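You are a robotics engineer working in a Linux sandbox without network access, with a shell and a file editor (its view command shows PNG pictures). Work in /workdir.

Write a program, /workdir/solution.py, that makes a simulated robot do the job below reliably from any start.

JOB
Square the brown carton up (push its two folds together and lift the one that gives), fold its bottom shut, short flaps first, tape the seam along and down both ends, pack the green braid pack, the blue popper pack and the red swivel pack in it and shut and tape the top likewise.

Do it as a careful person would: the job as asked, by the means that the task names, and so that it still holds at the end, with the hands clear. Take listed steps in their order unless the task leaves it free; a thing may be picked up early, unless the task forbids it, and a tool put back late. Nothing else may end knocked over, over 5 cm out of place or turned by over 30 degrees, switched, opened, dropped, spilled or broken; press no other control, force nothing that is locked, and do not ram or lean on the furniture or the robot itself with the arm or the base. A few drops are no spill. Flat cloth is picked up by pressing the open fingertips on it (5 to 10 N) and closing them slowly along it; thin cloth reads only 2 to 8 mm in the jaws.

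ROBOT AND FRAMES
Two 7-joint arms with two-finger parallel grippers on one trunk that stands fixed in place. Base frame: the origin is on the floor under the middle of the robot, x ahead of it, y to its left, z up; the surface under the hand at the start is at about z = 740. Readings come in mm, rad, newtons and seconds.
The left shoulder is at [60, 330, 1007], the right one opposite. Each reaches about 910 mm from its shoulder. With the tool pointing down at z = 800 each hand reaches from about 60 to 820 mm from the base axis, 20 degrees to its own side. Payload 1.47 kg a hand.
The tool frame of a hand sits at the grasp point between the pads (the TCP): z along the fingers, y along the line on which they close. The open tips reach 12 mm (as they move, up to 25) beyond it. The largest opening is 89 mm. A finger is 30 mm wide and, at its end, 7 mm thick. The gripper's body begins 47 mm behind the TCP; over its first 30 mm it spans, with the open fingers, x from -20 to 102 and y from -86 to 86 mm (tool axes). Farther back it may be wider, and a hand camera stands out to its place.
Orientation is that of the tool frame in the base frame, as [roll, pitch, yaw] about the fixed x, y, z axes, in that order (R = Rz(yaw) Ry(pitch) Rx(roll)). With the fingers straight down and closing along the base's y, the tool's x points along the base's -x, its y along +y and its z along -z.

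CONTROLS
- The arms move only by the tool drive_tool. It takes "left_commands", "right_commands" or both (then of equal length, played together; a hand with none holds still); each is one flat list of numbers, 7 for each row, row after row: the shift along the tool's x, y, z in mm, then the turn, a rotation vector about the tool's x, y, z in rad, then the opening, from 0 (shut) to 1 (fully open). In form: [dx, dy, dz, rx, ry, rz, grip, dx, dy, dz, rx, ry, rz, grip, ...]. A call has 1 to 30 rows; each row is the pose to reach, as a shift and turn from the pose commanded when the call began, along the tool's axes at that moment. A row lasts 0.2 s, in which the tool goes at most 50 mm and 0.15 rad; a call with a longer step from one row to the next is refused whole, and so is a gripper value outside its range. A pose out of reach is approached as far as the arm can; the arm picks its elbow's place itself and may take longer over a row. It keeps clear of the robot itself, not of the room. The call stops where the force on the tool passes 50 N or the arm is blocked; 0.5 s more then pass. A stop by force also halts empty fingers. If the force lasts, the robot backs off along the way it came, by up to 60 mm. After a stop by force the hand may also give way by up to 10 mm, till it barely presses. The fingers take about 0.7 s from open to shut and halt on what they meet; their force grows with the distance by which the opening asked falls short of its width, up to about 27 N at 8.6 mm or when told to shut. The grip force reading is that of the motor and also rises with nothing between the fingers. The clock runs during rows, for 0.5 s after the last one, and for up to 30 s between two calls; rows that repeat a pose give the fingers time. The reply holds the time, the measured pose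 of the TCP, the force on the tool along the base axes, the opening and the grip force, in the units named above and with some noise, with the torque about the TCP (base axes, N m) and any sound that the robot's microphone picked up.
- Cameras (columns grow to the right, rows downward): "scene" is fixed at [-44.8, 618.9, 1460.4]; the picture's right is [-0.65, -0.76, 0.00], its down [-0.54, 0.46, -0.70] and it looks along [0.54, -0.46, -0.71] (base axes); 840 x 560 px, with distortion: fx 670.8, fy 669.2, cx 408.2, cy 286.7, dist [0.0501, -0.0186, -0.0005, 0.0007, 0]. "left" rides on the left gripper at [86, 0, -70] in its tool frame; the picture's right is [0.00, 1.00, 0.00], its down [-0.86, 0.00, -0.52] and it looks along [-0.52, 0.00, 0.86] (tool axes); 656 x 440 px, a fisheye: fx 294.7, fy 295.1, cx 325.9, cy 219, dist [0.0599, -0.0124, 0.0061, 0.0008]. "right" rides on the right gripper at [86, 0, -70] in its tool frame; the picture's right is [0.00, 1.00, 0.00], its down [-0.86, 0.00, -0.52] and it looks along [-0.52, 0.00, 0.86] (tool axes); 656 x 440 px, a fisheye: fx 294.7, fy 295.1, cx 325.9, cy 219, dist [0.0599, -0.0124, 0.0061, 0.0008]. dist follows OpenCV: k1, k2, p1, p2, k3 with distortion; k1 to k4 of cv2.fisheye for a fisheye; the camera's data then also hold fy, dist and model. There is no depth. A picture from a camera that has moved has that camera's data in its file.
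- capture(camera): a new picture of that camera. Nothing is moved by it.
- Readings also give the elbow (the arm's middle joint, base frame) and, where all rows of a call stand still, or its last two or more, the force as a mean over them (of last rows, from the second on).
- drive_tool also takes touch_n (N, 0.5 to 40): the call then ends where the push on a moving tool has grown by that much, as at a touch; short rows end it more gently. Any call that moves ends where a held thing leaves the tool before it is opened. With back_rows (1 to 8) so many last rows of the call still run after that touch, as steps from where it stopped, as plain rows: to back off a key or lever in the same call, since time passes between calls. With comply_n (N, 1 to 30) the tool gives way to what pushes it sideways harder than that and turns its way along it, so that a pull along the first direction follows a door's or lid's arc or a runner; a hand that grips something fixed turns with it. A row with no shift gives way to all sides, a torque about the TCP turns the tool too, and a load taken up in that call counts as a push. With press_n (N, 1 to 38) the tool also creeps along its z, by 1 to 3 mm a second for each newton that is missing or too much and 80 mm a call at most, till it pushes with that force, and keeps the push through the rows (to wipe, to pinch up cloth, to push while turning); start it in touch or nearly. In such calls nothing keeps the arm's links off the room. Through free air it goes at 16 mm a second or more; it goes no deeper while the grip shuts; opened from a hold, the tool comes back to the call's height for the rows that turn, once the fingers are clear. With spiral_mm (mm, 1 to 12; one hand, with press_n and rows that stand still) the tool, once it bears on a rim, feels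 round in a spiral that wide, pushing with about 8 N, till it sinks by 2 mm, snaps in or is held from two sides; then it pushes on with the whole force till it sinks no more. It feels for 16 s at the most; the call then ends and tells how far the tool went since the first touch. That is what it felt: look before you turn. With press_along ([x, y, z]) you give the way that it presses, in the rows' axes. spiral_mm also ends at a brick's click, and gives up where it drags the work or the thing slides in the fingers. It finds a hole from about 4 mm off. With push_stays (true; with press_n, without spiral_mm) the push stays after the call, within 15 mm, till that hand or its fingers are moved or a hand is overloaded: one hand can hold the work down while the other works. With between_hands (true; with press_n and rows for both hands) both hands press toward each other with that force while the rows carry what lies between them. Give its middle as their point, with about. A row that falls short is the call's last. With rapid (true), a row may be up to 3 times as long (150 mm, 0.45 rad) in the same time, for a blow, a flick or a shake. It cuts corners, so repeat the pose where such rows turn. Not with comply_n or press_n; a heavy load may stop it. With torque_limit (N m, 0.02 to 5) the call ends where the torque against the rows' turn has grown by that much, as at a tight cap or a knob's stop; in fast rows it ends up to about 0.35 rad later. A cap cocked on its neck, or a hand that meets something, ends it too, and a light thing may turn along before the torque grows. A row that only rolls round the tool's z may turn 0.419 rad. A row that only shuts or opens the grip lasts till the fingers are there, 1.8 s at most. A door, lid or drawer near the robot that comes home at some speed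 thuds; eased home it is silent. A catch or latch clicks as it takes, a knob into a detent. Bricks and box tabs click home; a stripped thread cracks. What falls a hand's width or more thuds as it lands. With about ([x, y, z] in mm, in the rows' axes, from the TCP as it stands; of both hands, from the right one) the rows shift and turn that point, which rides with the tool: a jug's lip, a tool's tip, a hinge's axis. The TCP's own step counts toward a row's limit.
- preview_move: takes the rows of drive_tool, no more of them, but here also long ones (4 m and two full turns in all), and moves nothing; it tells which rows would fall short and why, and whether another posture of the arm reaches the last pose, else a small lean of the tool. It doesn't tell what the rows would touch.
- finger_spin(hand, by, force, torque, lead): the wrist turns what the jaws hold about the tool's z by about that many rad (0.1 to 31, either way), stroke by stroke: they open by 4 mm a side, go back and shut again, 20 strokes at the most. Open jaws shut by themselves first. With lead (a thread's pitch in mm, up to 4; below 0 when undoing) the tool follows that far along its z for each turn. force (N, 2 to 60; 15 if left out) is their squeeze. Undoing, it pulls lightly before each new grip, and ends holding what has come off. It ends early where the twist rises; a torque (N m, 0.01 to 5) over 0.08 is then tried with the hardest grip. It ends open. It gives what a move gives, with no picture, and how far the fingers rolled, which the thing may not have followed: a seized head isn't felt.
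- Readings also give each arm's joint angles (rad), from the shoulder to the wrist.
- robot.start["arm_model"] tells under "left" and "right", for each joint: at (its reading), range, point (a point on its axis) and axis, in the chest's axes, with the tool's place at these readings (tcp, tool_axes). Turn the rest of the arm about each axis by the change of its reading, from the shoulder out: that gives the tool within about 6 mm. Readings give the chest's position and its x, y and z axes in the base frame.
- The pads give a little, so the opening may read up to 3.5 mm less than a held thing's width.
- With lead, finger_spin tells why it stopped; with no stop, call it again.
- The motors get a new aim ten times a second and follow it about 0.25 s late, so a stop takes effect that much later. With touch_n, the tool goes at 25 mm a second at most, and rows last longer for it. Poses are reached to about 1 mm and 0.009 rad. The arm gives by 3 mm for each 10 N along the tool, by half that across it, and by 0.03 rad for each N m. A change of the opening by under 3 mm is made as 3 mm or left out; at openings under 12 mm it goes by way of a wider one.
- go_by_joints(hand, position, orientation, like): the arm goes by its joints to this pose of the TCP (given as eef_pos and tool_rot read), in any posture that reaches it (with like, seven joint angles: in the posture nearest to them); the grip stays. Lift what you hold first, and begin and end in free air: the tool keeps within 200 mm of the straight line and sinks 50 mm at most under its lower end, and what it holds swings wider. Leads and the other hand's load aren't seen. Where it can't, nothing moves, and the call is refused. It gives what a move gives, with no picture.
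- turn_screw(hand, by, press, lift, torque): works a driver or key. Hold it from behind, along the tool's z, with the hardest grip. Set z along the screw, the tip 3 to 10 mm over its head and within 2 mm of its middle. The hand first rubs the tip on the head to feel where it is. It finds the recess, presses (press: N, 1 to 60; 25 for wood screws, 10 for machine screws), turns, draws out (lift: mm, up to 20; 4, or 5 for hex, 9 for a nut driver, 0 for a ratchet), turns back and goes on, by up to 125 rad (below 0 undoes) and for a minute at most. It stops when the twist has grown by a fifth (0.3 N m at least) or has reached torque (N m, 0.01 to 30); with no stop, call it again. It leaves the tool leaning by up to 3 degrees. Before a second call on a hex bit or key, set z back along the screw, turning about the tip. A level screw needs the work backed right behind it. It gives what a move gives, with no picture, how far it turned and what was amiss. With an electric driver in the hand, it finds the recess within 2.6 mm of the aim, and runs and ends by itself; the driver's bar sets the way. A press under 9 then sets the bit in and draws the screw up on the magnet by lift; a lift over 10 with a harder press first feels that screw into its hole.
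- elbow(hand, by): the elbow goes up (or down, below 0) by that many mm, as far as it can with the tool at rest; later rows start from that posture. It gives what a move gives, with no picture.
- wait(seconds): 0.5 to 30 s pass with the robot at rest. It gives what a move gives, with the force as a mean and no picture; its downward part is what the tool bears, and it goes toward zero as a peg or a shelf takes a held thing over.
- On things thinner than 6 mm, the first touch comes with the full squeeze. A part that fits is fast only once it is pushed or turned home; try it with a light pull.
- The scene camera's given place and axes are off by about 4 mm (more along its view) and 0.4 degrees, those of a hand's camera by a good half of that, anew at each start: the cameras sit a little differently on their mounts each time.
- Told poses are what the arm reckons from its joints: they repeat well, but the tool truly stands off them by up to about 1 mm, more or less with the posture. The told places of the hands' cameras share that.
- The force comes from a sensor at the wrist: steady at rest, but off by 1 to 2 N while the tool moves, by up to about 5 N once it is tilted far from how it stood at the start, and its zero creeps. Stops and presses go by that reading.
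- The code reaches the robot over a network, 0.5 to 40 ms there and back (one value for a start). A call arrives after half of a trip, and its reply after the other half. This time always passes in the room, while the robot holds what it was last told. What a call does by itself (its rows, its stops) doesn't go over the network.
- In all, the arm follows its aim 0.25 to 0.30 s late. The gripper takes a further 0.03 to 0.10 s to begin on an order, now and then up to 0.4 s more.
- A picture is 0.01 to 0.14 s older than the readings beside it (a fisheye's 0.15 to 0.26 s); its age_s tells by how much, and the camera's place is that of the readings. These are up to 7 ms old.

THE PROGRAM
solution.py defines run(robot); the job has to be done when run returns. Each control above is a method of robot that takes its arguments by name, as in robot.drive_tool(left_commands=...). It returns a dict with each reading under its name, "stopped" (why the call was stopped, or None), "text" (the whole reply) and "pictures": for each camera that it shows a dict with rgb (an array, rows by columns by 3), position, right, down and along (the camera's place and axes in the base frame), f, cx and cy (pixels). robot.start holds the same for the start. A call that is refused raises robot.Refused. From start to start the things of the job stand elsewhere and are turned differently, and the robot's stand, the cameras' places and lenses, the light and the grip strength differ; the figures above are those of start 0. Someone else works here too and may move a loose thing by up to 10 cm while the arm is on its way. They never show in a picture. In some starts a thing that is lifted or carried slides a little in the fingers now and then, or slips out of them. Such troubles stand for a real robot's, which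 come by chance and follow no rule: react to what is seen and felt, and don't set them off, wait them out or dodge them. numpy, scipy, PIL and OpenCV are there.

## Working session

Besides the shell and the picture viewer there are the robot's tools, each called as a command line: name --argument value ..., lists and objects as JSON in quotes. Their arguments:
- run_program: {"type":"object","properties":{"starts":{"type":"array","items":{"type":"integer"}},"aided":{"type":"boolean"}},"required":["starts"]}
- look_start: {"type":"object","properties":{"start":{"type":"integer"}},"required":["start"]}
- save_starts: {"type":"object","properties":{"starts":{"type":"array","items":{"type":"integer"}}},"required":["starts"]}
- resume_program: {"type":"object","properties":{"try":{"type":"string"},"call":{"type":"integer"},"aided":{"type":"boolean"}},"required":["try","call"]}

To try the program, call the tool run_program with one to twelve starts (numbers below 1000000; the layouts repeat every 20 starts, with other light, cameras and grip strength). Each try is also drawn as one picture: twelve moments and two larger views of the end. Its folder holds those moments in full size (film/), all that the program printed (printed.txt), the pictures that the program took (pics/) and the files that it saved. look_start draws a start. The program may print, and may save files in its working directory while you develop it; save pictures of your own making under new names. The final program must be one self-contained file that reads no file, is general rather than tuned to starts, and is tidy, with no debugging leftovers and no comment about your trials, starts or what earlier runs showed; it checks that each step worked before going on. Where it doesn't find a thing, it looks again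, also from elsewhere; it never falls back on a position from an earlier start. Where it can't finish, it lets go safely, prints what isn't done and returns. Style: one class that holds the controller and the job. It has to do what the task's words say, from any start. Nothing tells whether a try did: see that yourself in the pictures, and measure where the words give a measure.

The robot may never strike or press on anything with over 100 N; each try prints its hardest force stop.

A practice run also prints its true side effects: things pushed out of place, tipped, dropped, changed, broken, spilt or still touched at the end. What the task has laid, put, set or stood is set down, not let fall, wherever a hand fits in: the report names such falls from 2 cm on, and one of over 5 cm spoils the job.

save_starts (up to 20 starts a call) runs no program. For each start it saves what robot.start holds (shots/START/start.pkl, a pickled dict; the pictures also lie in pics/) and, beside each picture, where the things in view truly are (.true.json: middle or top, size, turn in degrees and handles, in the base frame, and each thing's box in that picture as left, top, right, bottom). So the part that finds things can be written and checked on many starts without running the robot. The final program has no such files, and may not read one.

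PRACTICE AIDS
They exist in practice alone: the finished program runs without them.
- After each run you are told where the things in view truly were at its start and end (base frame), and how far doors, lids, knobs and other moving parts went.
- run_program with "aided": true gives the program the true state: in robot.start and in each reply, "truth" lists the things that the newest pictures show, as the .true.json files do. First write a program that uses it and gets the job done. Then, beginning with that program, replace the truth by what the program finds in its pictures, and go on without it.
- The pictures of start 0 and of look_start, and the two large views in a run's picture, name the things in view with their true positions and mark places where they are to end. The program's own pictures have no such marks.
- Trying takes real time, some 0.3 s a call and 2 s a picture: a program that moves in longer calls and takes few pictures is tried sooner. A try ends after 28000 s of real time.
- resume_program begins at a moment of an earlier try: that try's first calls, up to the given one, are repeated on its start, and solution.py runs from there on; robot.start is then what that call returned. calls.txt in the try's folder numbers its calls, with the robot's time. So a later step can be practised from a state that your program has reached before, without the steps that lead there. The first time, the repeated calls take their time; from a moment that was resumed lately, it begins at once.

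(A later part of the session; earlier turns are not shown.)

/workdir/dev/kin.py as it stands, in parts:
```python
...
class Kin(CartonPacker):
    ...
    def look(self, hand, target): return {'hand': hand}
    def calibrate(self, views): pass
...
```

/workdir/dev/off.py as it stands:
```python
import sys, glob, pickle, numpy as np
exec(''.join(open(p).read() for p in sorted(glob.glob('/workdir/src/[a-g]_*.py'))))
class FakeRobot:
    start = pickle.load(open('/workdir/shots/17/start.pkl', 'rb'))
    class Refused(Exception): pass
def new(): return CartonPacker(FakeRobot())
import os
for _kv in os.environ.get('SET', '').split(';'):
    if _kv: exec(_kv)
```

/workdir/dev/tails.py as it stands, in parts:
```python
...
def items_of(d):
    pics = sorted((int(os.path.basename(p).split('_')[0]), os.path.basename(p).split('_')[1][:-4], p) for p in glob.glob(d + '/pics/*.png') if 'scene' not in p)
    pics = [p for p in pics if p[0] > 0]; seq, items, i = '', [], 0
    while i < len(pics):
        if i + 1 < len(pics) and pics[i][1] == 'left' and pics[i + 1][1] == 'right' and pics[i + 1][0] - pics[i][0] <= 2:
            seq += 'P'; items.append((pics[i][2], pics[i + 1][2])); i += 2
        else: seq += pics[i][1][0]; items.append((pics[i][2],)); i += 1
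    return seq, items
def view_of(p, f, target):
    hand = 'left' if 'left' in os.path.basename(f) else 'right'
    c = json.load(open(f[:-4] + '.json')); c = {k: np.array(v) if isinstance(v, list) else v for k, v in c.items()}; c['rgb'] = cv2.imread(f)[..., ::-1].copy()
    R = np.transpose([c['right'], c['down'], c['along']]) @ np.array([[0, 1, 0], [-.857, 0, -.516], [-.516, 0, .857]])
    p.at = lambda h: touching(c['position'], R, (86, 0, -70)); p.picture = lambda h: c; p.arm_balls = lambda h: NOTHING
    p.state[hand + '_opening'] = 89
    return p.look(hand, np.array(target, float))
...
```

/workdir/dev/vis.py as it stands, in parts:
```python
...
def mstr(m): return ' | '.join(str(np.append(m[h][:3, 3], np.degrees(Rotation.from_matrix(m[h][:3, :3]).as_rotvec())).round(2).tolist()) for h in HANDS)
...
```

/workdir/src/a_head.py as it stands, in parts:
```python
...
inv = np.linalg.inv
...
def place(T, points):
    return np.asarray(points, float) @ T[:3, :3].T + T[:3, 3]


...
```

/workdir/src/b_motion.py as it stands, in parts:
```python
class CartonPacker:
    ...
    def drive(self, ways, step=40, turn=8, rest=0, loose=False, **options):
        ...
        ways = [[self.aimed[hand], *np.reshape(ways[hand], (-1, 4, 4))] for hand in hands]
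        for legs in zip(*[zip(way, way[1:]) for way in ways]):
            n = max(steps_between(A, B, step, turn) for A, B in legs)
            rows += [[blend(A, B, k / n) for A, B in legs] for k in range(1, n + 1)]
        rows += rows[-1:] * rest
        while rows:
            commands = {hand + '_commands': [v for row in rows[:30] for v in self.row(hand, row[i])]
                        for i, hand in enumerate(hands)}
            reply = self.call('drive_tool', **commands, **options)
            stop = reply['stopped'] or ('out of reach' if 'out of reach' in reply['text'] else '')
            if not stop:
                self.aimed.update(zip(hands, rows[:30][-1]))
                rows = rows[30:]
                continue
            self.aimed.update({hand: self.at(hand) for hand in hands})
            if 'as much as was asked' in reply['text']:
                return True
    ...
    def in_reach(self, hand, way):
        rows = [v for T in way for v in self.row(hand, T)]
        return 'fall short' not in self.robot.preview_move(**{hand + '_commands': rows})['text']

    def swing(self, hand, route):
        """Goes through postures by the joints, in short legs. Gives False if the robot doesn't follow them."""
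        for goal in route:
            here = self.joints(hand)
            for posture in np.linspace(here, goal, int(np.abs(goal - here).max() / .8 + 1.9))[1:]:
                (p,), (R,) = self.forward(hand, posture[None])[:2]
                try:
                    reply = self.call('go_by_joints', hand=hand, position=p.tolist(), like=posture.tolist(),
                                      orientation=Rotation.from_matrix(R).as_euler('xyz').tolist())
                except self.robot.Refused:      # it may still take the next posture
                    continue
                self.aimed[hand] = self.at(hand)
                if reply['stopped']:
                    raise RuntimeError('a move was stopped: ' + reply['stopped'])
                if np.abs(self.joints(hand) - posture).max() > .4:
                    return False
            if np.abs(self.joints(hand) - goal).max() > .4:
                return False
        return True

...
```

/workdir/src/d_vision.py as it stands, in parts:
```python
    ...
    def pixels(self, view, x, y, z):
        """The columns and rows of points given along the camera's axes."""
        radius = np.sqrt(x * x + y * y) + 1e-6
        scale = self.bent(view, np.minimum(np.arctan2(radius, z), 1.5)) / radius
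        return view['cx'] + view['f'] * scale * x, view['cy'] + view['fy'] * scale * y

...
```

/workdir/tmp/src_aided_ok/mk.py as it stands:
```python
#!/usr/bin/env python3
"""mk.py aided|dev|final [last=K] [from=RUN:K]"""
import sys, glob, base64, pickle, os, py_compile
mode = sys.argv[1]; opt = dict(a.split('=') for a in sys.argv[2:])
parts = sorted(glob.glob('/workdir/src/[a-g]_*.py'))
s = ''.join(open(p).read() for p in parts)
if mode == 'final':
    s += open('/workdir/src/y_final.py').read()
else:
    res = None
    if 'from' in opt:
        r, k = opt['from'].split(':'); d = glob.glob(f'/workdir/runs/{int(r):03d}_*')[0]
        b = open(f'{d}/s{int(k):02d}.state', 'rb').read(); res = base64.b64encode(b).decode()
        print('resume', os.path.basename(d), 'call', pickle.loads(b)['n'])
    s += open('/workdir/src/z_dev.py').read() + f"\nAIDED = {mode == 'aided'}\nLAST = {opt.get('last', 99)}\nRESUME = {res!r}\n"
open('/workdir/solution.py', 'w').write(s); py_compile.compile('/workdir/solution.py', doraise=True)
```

View /workdir/tmp/sheet060a.png

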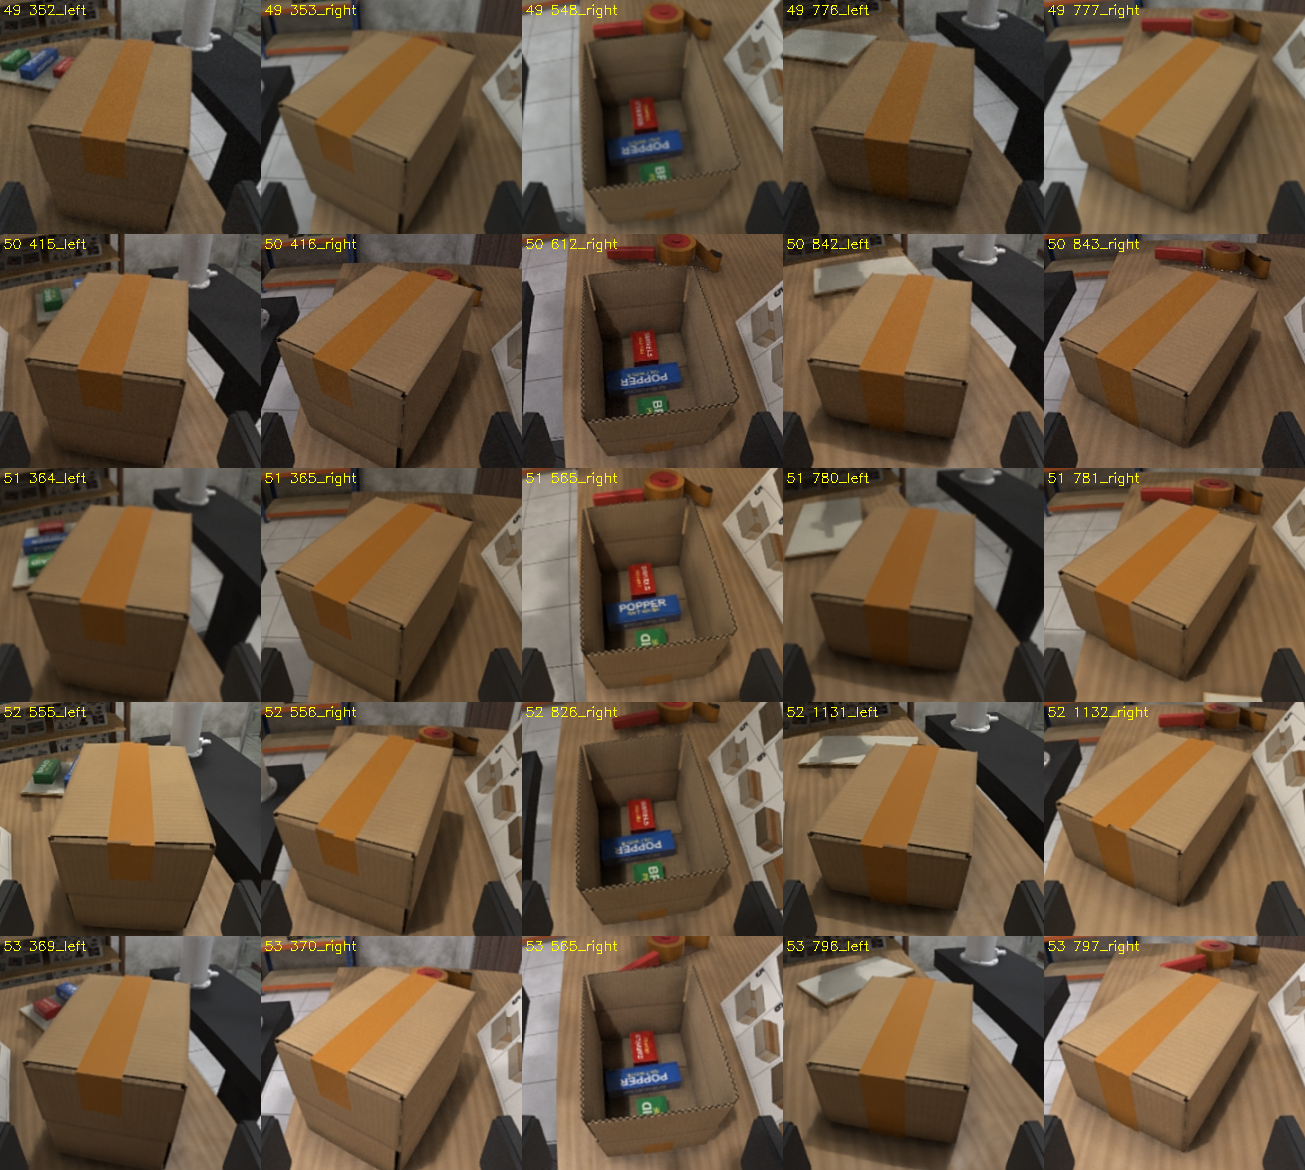

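View /workdir/tmp/sheet060b.png

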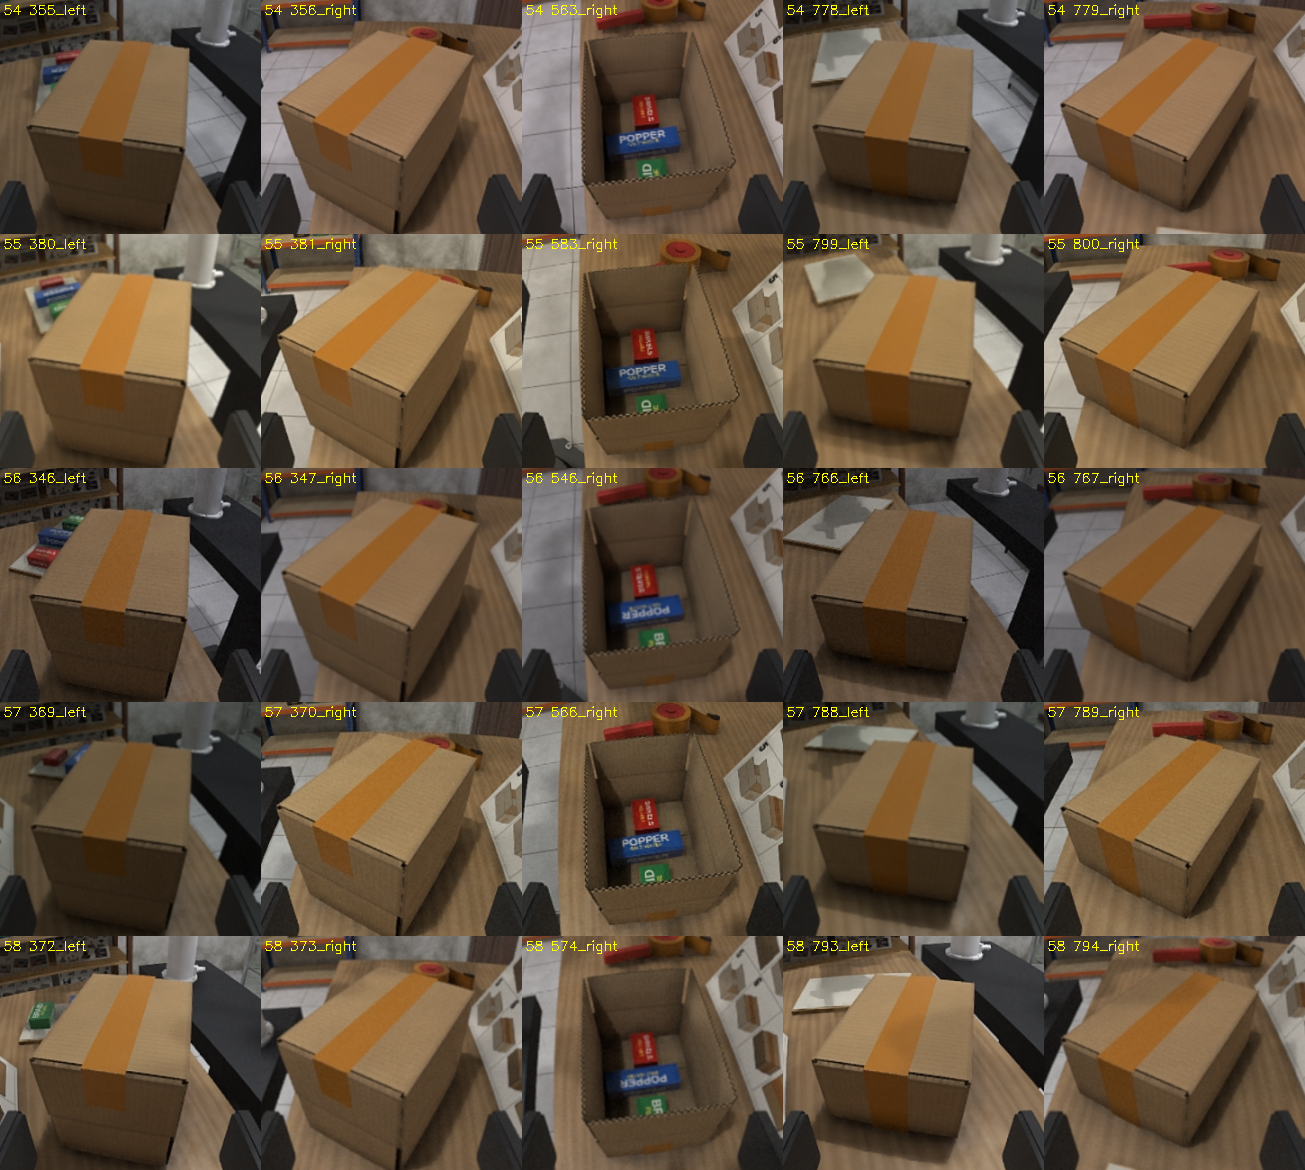

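```bash
cd /workdir; python3 - <<'EOF'
import cv2, numpy as np, glob, os
d='runs/060_start52/pics/'
ps=sorted(glob.glob(d+'*.png'), key=lambda p:int(os.path.basename(p).split('_')[0]))
n=lambda p:int(os.path.basename(p).split('_')[0])
def sheet(sel, out, w=6):
    tiles=[]
    for p in sel:
        im=cv2.resize(cv2.imread(p),(262,176),interpolation=cv2.INTER_AREA); cv2.putText(im, os.path.basename(p)[:-4], (3,14), 0, .45, (0,255,255), 1); tiles.append(im)
    tiles+= [0*tiles[0]]*(-len(tiles)%w)
    cv2.imwrite(out, np.vstack([np.hstack(tiles[k:k+w]) for k in range(0,len(tiles),w)]))
a=[p for p in ps if 255<n(p)<560]; print(len(a)); sheet(a,'tmp/look.png')
b=[p for p in ps if 640<n(p)<740]+[p for p in ps if 945<n(p)<1125]; print(len(b)); sheet(b,'tmp/look2.png')
EOF
grep -n wait runs/060_start52/calls.txt | tr '\n' ' '
```

```text
36
38
62:62 103.2 s wait 113:113 198.0 s wait 136:136 244.6 s wait 151:151 281.6 s wait 314:314 533.4 s wait 624:624 1018.0 s wait 776:776 1303.6 s wait 800:800 1351.1 s wait 815:815 1388.2 s wait 933:933 1556.8 s wait 
```

View /workdir/tmp/look.png

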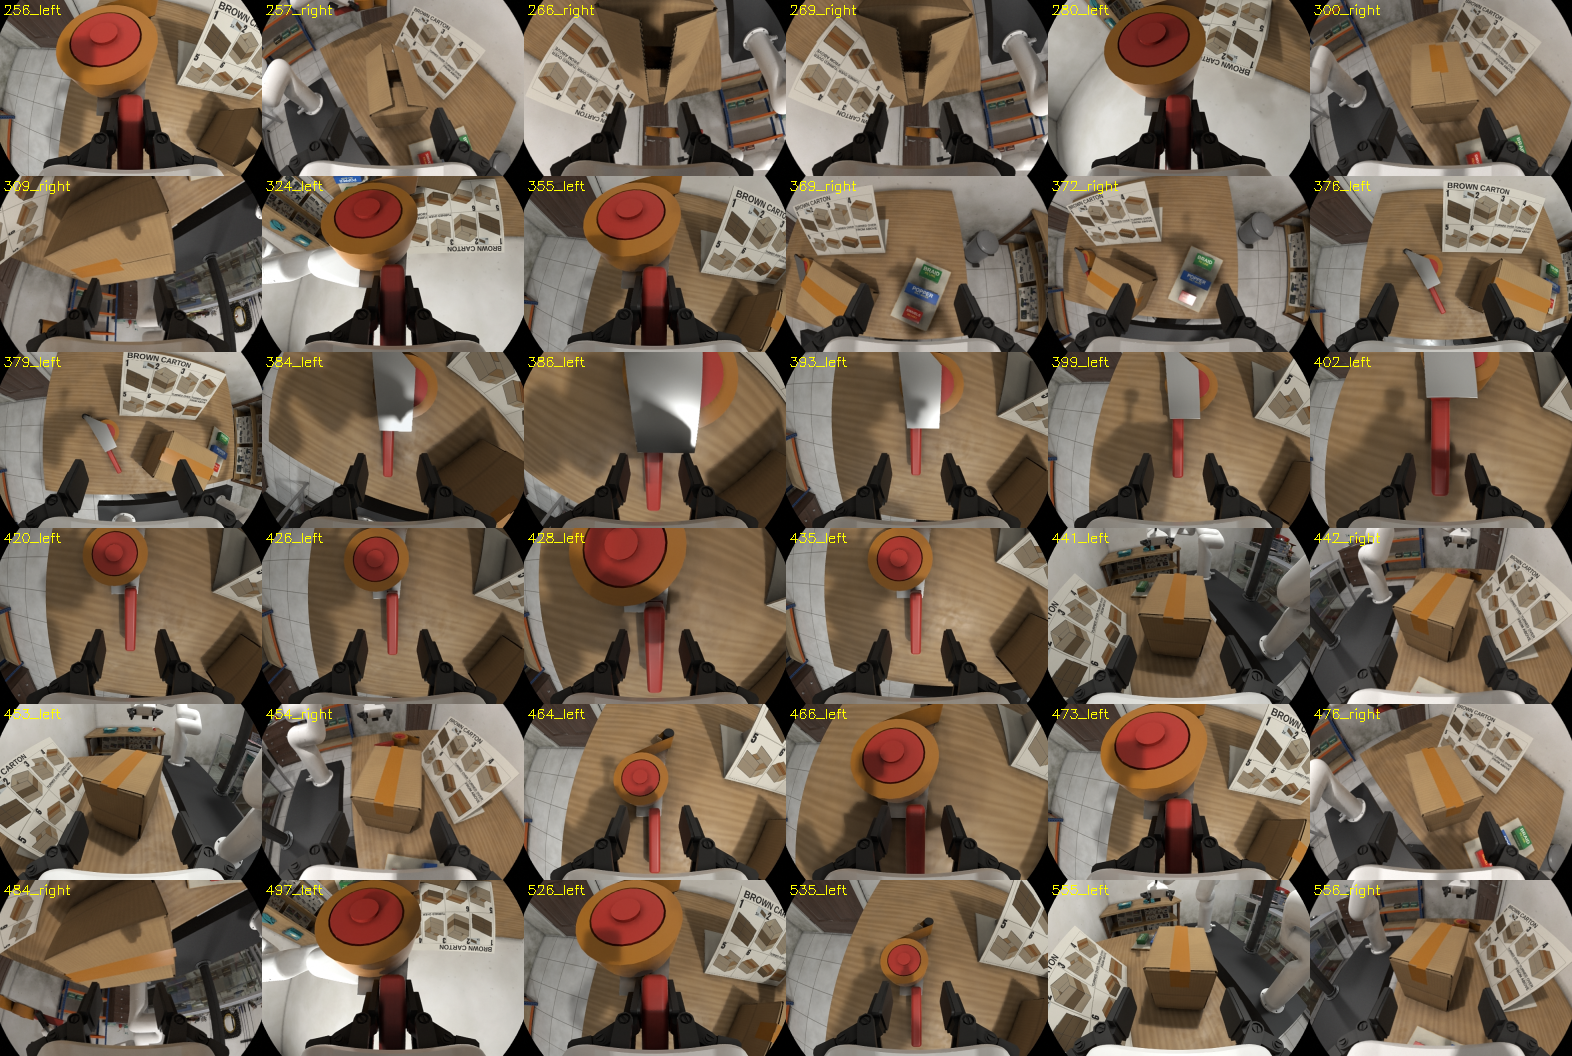

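View /workdir/tmp/look2.png

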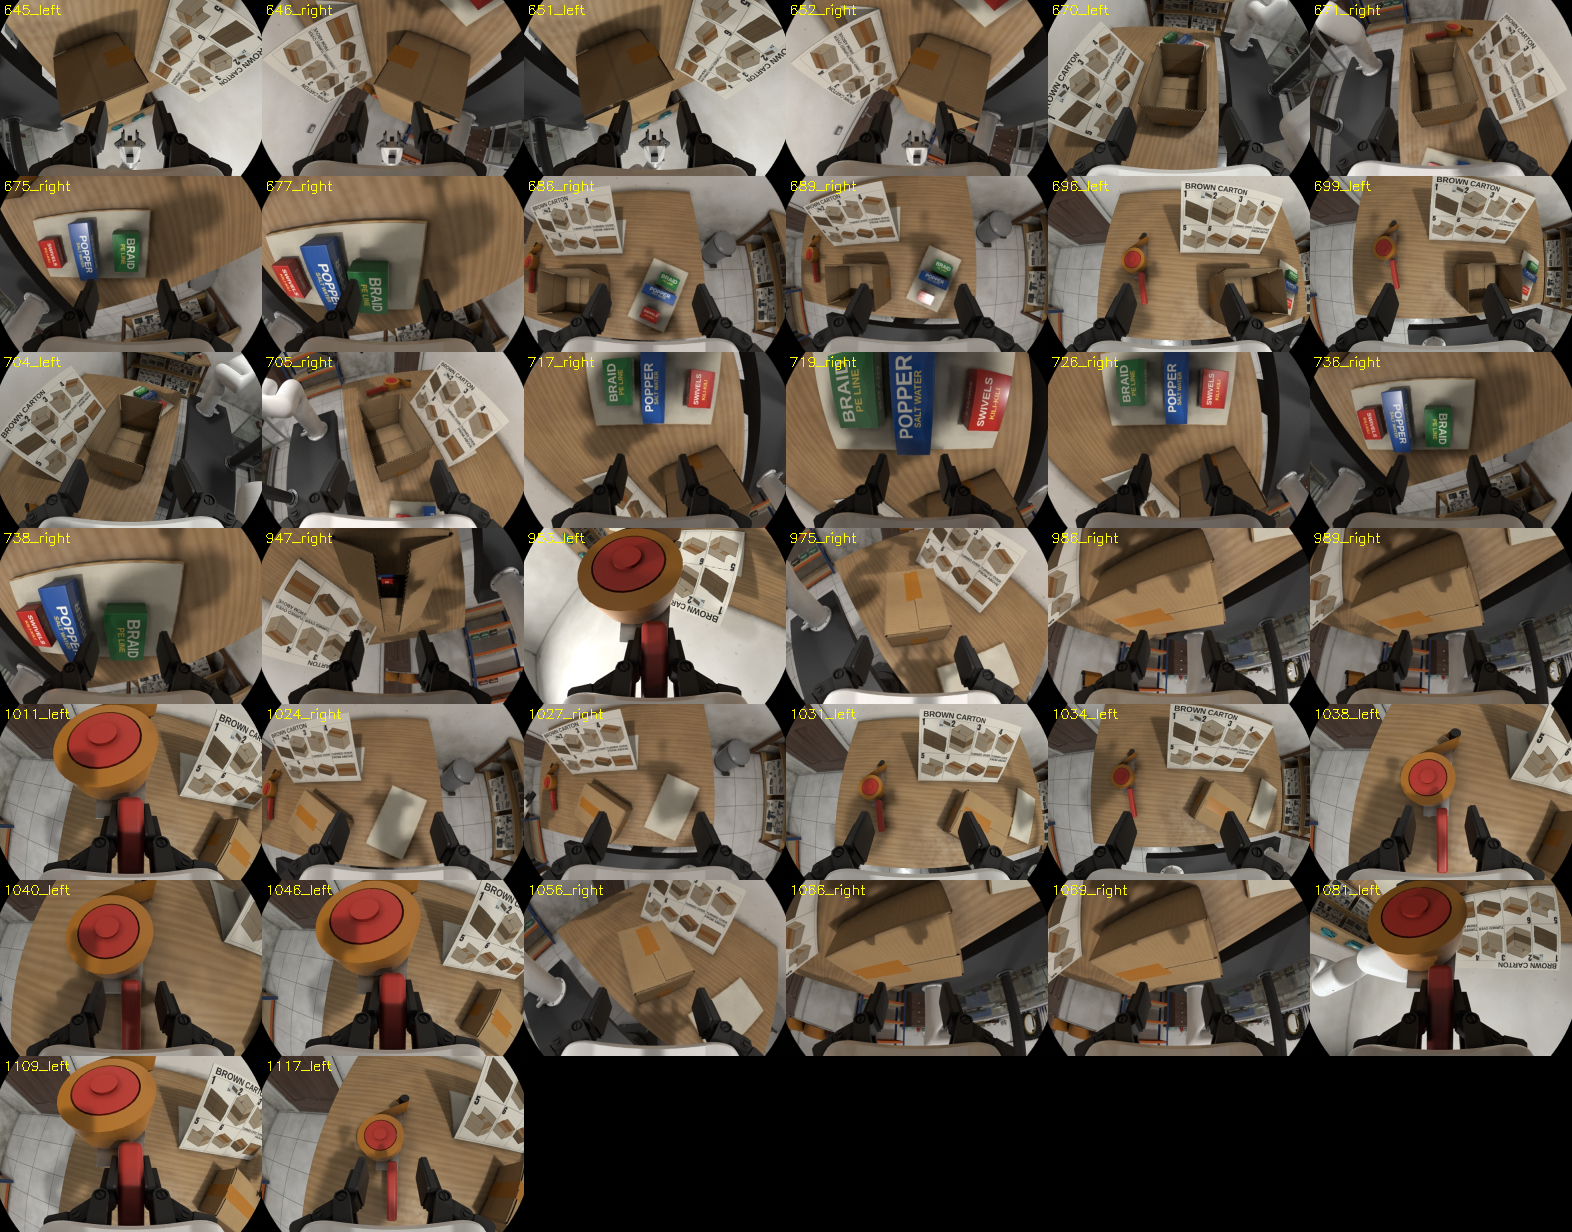

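```bash
cd /workdir; python3 - <<'EOF'
import cv2, numpy as np
d='runs/060_start52/pics/'
t=[cv2.resize(cv2.imread(d+f+'.png')[70:330,185:475],None,fx=1.35,fy=1.35,interpolation=cv2.INTER_CUBIC) for f in ('441_left','442_right','453_left','454_right')]
cv2.imwrite('tmp/look.png', np.hstack(t))
EOF
sed -n '270,316p' runs/060_start52/calls.txt | awk '{printf "%s %s %s | ", $1,$2,$4}' | sed 's/drive_tool/d/g; s/go_by_joints/J/g; s/preview_move/p/g'; echo; echo; sed -n '912,945p' runs/060_start52/calls.txt | awk '{printf "%s %s %s | ", $1,$2,$4}' | sed 's/drive_tool/d/g; s/go_by_joints/J/g; s/preview_move/p/g'; cd src; ./mk.py dev fails=7
```

```text
270 454.0 d | 271 455.0 d | 272 457.4 d | 273 457.5 p | 274 459.5 J | 275 461.1 J | 276 462.7 J | 277 464.2 J | 278 465.8 J | 279 467.2 J | 280 468.7 J | 281 468.8 p | 282 469.5 d | 283 469.9 capture | 284 472.9 d | 285 475.3 d | 286 478.0 d | 287 479.2 d | 288 480.1 d | 289 484.9 d | 290 490.1 d | 291 495.8 d | 292 501.6 d | 293 503.8 d | 294 507.4 d | 295 508.4 d | 296 509.6 d | 297 510.6 d | 298 511.9 d | 299 513.1 d | 300 514.0 d | 301 515.4 d | 302 517.0 d | 303 520.5 d | 304 520.7 p | 305 522.3 J | 306 523.8 J | 307 525.4 J | 308 527.0 J | 309 528.6 J | 310 528.7 p | 311 529.4 d | 312 529.9 capture | 313 531.9 d | 314 533.4 wait | 315 535.0 d | 316 536.0 d | 

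912 1530.5 capture | 913 1532.9 d | 914 1533.0 p | 915 1534.8 J | 916 1536.2 J | 917 1537.6 J | 918 1539.1 J | 919 1540.5 J | 920 1542.0 J | 921 1542.0 p | 922 1542.8 d | 923 1543.3 capture | 924 1544.4 p | 925 1545.1 d | 926 1545.6 capture | 927 1547.8 d | 928 1548.7 d | 929 1551.6 d | 930 1551.8 p | 931 1554.4 J | 932 1555.3 J | 933 1556.8 wait | 934 1557.6 d | 935 1558.3 d | 936 1560.3 d | 937 1563.1 d | 938 1563.2 p | 939 1566.0 J | 940 1567.5 J | 941 1569.2 J | 942 1570.8 J | 943 1572.4 J | 944 1574.8 J | 945 1574.9 p | 
```

View /workdir/tmp/look.png

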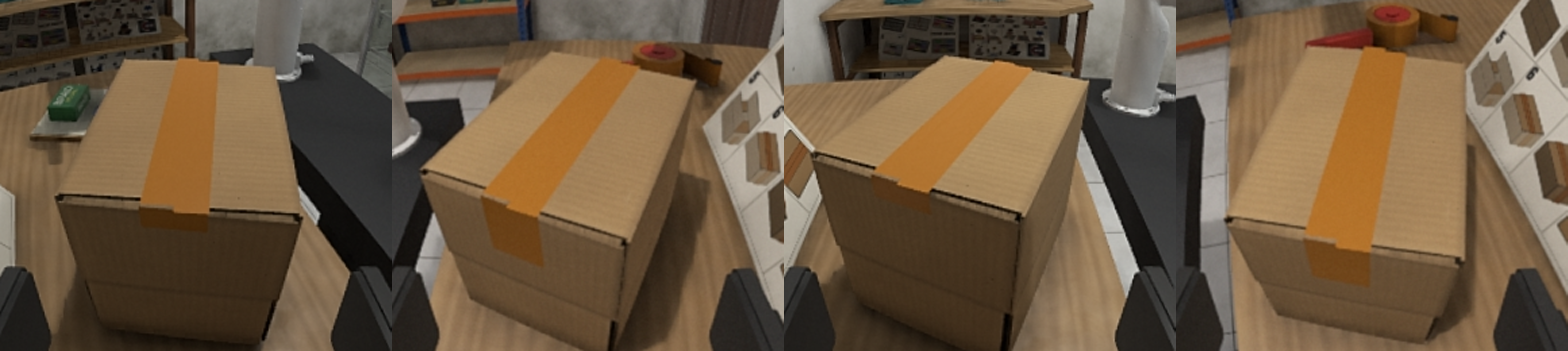

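run_program --starts '[52]' --aided true

```text
start 52: the program ran to its end; ended at 1338 s after 850 calls; force stops 0; side effects: none; picture: runs/061_start52/film.png
truly, at the start (base frame, mm): green braid pack middle [507.0, -273.0, 769.0], turned -114.0 degrees; brown carton inside top [372.0, 218.0, 828.0], turned -94.0 degrees; blue popper pack middle [425.0, -236.0, 770.0], turned -114.0 degrees; red swivel pack middle [343.0, -199.0, 767.0], turned -114.0 degrees; brown carton left wall middle [419.0, 250.0, 749.0], turned to 2.0 degrees (shut 90.0, open 0.0); brown carton left top flap middle [509.0, 244.0, 749.0], turned to 0.0 degrees (shut 90.0, open 0.0); brown carton front top flap middle [511.0, 209.0, 742.0], turned to 0.0 degrees (shut 90.0, open 0.0); brown carton left bottom flap middle [330.0, 256.0, 749.0], turned to 0.0 degrees (shut 90.0, open 0.0); brown carton front bottom flap middle [323.0, 222.0, 742.0], turned to 0.0 degrees (shut 90.0, open 0.0); red tape gun middle [425.0, 500.0, 769.0], turned 10.0 degrees; brown carton back wall middle [406.0, 46.0, 752.0], turned to 178.0 degrees (shut 90.0, open 0.0); carton leaflet middle [705.0, 150.0, 873.0], turned -90.0 degrees; brown carton back bottom flap middle [312.0, 52.0, 752.0], turned to 0.0 degrees (shut 90.0, open 0.0); brown carton back top flap middle [499.0, 40.0, 752.0], turned to 0.0 degrees (shut 90.0, open 0.0); order board middle [425.0, -236.0, 747.0], turned -114.0 degrees
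truly, at the end (base frame, mm): brown carton middle [483.0, 59.0, 792.0], turned -121.0 degrees; red tape gun middle [427.0, 498.0, 769.0], turned 10.0 degrees; order board middle [425.0, -236.0, 747.0], turned -114.0 degrees; brown carton right wall middle [343.0, -3.0, 792.0], turned to 87.9 degrees (shut 90.0, open 0.0); brown carton right top flap middle [365.0, 35.0, 839.0], turned to 90.0 degrees (shut 90.0, open 0.0); brown carton front top flap middle [446.0, 81.0, 843.0], turned to 90.3 degrees (shut 90.0, open 0.0); brown carton back top flap middle [368.0, 122.0, 843.0], turned to 90.1 degrees (shut 90.0, open 0.0); brown carton left wall middle [470.0, 205.0, 792.0], turned to 87.9 degrees (shut 90.0, open 0.0); brown carton left top flap middle [449.0, 168.0, 839.0], turned to 90.0 degrees (shut 90.0, open 0.0); brown carton back wall middle [331.0, 144.0, 792.0], turned to 92.1 degrees (shut 90.0, open 0.0); carton leaflet middle [705.0, 150.0, 873.0], turned -90.0 degrees
truly, parts that move: brown carton left wall turns from 90 (shut) to 0 (open) degrees: 2 at the start, 2 to 134.6 on the way, 87.9 at the end; brown carton left top flap turns from 90 (shut) to 0 (open) degrees: 0 at the start, 0 to 121.8 on the way, 90 at the end; brown carton front top flap turns from 90 (shut) to 0 (open) degrees: 0 at the start, -1.4 to 90.3 on the way, 90.3 at the end; brown carton left bottom flap turns from 90 (shut) to 0 (open) degrees: 0 at the start, 0 to 123.2 on the way, 89.7 at the end; brown carton front bottom flap turns from 90 (shut) to 0 (open) degrees: 0 at the start, 0 to 90.3 on the way, 90 at the end; brown carton back wall turns from 90 (shut) to 0 (open) degrees: 178 at the start, 45.4 to 178 on the way, 92.1 at the end; brown carton back bottom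 flap turns from 90 (shut) to 0 (open) degrees: 0 at the start, 0 to 90.3 on the way, 90 at the end; brown carton back top flap turns from 90 (shut) to 0 (open) degrees: 0 at the start, -1 to 90.3 on the way, 90.1 at the end
moved green 9
FAILED taping the top call 650 a move was stopped: stopped in row 9 (left hand): the held thing left the tool; the comman
done
```

```bash
cd /workdir; dev/sm 61 "FAILED|VISBAD|MOVED|COST|NOROUTE|SWINGFAIL|not found|tape \[|mount|REFUSED|gun in hand" 170 | head -60; cd dev; cat > t52.py <<'EOF'
from tails import *
d = '/workdir/runs/060_start52'; seq, items = items_of(d); p = new(); p.state = dict(p.state)
p.calibrate([view_of(p, it[0], [500, 100, 740]) for it in items[:8]])
print(mstr(p.mount) if 'mstr' in dir() else '')
tiles = []
for f in (items[7][0], d + '/pics/379_left.png', d + '/pics/699_left.png', d + '/pics/1034_left.png'):
    v = view_of(p, f, [500, 100, 740]); y, x = np.meshgrid(np.arange(420, -100, -1.5), np.arange(850, 520, -1.5))
    pts = np.stack([x, y, 740 + np.maximum(x - 620, 0) * 1.55], -1).reshape(-1, 3)
    u, w = p.pixels(v, *place(inv(v['camera']), pts).T.astype(np.float32))
    im = cv2.remap(v['rgb'][..., ::-1].copy(), u.reshape(x.shape), w.reshape(x.shape), cv2.INTER_CUBIC)
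    for c in (46, 313): cv2.line(im, (c, 0), (c, 219), (0, 255, 0), 1)
    cv2.putText(im, os.path.basename(f)[:-4], (3, 14), 0, .45, (0, 255, 255), 1); tiles.append(im)
cv2.imwrite('/workdir/tmp/look.png', np.vstack(tiles))
EOF
OMP_NUM_THREADS=1 python3 t52.py
```

```text
#### 061_start52
   mount [0.44, 1.1, -0.2, 0.14, 0.11, -0.24] [4.03, -0.77, -9.88, 0.21, 0.32, -0.1]
   seek green pack 0 [511, -280, 754] 66 sup 0.345 VISBAD err 4.9 6.1 0.0 0.4
   seek blue pack 0 [428, -242, 754] 66 sup 0.373 VISBAD err 4.7 4.9 0.0 -0.4
   seek red pack 0 [344, -205, 754] 66 sup 0.235 VISBAD err 5.2 3.2 0.0 0.0
   seek board 0 [428, -242, 740] 66 sup 0.282 VISBAD err 4.6 4.9 0.0 -0.3
   seek carton 0 [404, 99, 740] -5 sup 0.149 VISBAD err -5.8 -4.2 0.0 -1.2
   MOVED box [-8. -3.] -2
   box [404, 99] -5.2 w90  sup 0.149 VISBAD err -5.8 -4.2 0.0 -1.2 
   MOVED box [7. 1.] 2
   gun in hand [-1.7, -2.2, 0.9] 5.1 err [0.3, 4.4, -4.5] pitch 0.3 roller z -5.4
   seek carton 0 [413, 98, 740] -28 sup 0.155 VISBAD err 5.0 3.5 0.0 0.1
   watch [413, 98] -27.9 w90 [88, 88, 54, 51] sup 0.155 VISBAD err 5.0 3.5 0.0 0.1 
   tape [-0.0, 0.0, 0.01] False
   seek carton 0 [401, 92, 740] -27 sup 0.123 VISBAD err -3.0 -7.4 0.0 0.6
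   MOVED box [ -8. -11.] 1
   box [401, 92] -27.4 w90 [88, 88, 51, 51] sup 0.123 VISBAD err -3.0 -7.4 0.0 0.6 
   seek carton 0 [401, 92, 740] -27 sup 0.113 VISBAD err -2.8 -7.5 0.0 0.6
   box [401, 92] -27.4 w90 [88, 88, 51, 51] sup 0.113 VISBAD err -2.8 -7.5 0.0 0.6 
   gun in hand [-2.9, -2.3, -0.7] 4.9 err [0.1, 3.1, -1.9] pitch 0.4 roller z -3.0
   seek carton 0 [412, 97, 740] -29 sup 0.133 VISBAD err 4.7 2.2 0.0 -0.5
   MOVED box [8. 9.] -1
   watch [412, 97] -28.5 w90 [90, 90, 90, 90] sup 0.133 VISBAD err 4.7 2.2 0.0 -0.5 
   tape [0.8, 0.79, 0.78] True
   seek carton 0 [407, 90, 740] -27 sup 0.139 VISBAD err 3.8 -6.9 0.0 0.7
   MOVED box [-1. -8.] 1
   box [407, 90] -27.3 w90 [90, 90, 90, 90] sup 0.139 VISBAD err 3.8 -6.9 0.0 0.7 
   REFUSED go_by_joints it found no way there; nothing moved
   REFUSED go_by_joints it found no way there; nothing moved
   SWINGFAIL left [37, -21, -32, 118, 99, 16, 108]
   COST 2.4 left [96, -53, -33, 123, -50, 66, -133]
   gun in hand [-2.8, -2.3, -1.3] 4.6 err [1.0, 1.5, -1.4] pitch 0.2 roller z -2.0
   gun in hand [-1.4, -2.6, 0.5] 5.4 err [0.1, 3.9, -4.7] pitch 0.5 roller z -5.9
   MOVED box [-11.   5.] 2
   tape [0.53, 0.77, 0.57, 0.75, 0.61, 0.74, 0.62, 0.72, 0.56, 0.7, 0.7, 0.71, 0.68, 0.77, 0.77, 0.72] True
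   seek carton 0 [402, 95, 740] -1 sup 0.169 VISBAD err -3.4 -4.0 0.0 -1.2
   box [402, 95] -1.2 w90 [90, 90, 90, 90] sup 0.169 VISBAD err -3.4 -4.0 0.0 -1.2 
   seek carton 0 [406, 105, 740] 2 sup 0.155 VISBAD err -1.7 5.4 0.0 0.1
   watch [406, 105] 2.1 w90  sup 0.155 VISBAD err -1.7 5.4 0.0 0.1 
   COST 4.2 left [-60, -47, 27, 155, 61, 85, 26]
   seek carton 0 [402, 94, 740] 1 sup 0.140 VISBAD err -5.9 -5.7 0.0 -1.2
   MOVED box [ -4. -11.] -1
   box [402, 94] 0.8 w90  sup 0.140 VISBAD err -5.9 -5.7 0.0 -1.2 
   COST 3.9 left [-59, -47, 28, 155, 62, 85, 27]
   seek carton 0 [404, 99, 740] -1 sup 0.137 VISBAD err -4.3 -0.5 0.0 -3.1
   box [404, 99] -1.1 w90  sup 0.137 VISBAD err -4.3 -0.5 0.0 -3.1 
   MOVED green 9
   MOVED box [6. 5.] -3
   seek red pack 0 [338, -199, 754] 66 sup 0.323 VISBAD err 2.3 -4.7 0.0 0.2
   seek carton 0 [411, 101, 740] -5 sup 0.102 VISBAD err -2.5 -1.2 0.0 -3.3
   box [411, 101] -5.3 w90 [0, 0, 0, 0] sup 0.102 VISBAD err -2.5 -1.2 0.0 -3.3 
   MOVED box [2. 0.] 5
   seek carton 0 [411, 94, 740] -2 sup 0.113 VISBAD err -2.8 -6.4 0.0 -0.7
   MOVED box [-2. -7.] -1
   box [411, 94] -1.7 w90 [88, 88, 51, 54] sup 0.113 VISBAD err -2.8 -6.4 0.0 -0.7 
FAILED taping the top a move was stopped: stopped in row 9 (left hand): the held thing left the tool; the commanded pose is now the measured one
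   gun in hand [0.6, -1.9, -0.9] 3.7 err [-1.4, 3.6, -2.8] pitch 1.2 roller z -5.8
   tape [-0.01, -0.01, 0.0] False
   seek carton 0 [395, 94, 740] -30 sup 0.094 VISBAD err -4.1 -8.5 0.0 0.7
   MOVED box [ -2. -11.] 0
```

View /workdir/tmp/look.png

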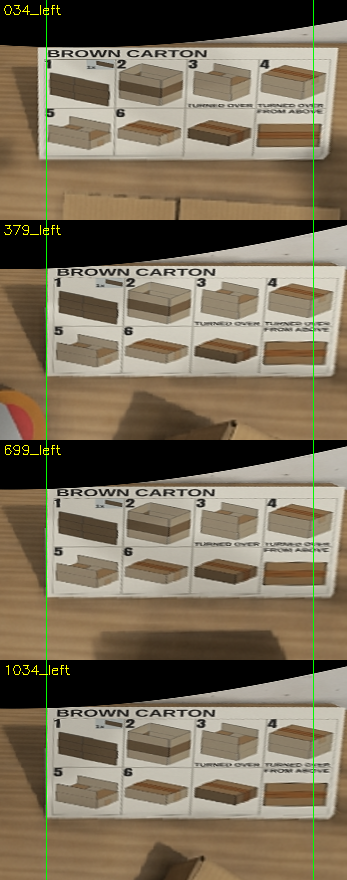

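```bash
cd /workdir/src; ./mk.py final; md5sum /workdir/solution.py; wc -l /workdir/solution.py; ls -la
```

```text
aba32f47b652e8540680917815510fd5  /workdir/solution.py
1591 /workdir/solution.py
total 124
drwxr-xr-x  2 agent agent  4096 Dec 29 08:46 .
drwxr-xr-x 13 agent agent  4096 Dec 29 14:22 ..
-rw-r--r--  1 agent agent  9663 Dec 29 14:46 a_head.py
-rw-r--r--  1 agent agent 12217 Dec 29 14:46 b_motion.py
-rw-r--r--  1 agent agent  7573 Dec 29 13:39 c_arms.py
-rw-r--r--  1 agent agent 22517 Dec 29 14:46 d_vision.py
-rw-r--r--  1 agent agent 14265 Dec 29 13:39 e_job.py
-rw-r--r--  1 agent agent 17398 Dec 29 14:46 f_tape.py
-rw-r--r--  1 agent agent  1957 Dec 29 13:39 g_run.py
-rwxr-xr-x  1 agent agent  1737 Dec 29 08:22 mk.py
-rw-r--r--  1 agent agent    49 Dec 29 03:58 y_final.py
-rw-r--r--  1 agent agent 11450 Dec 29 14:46 z_dev.py
```

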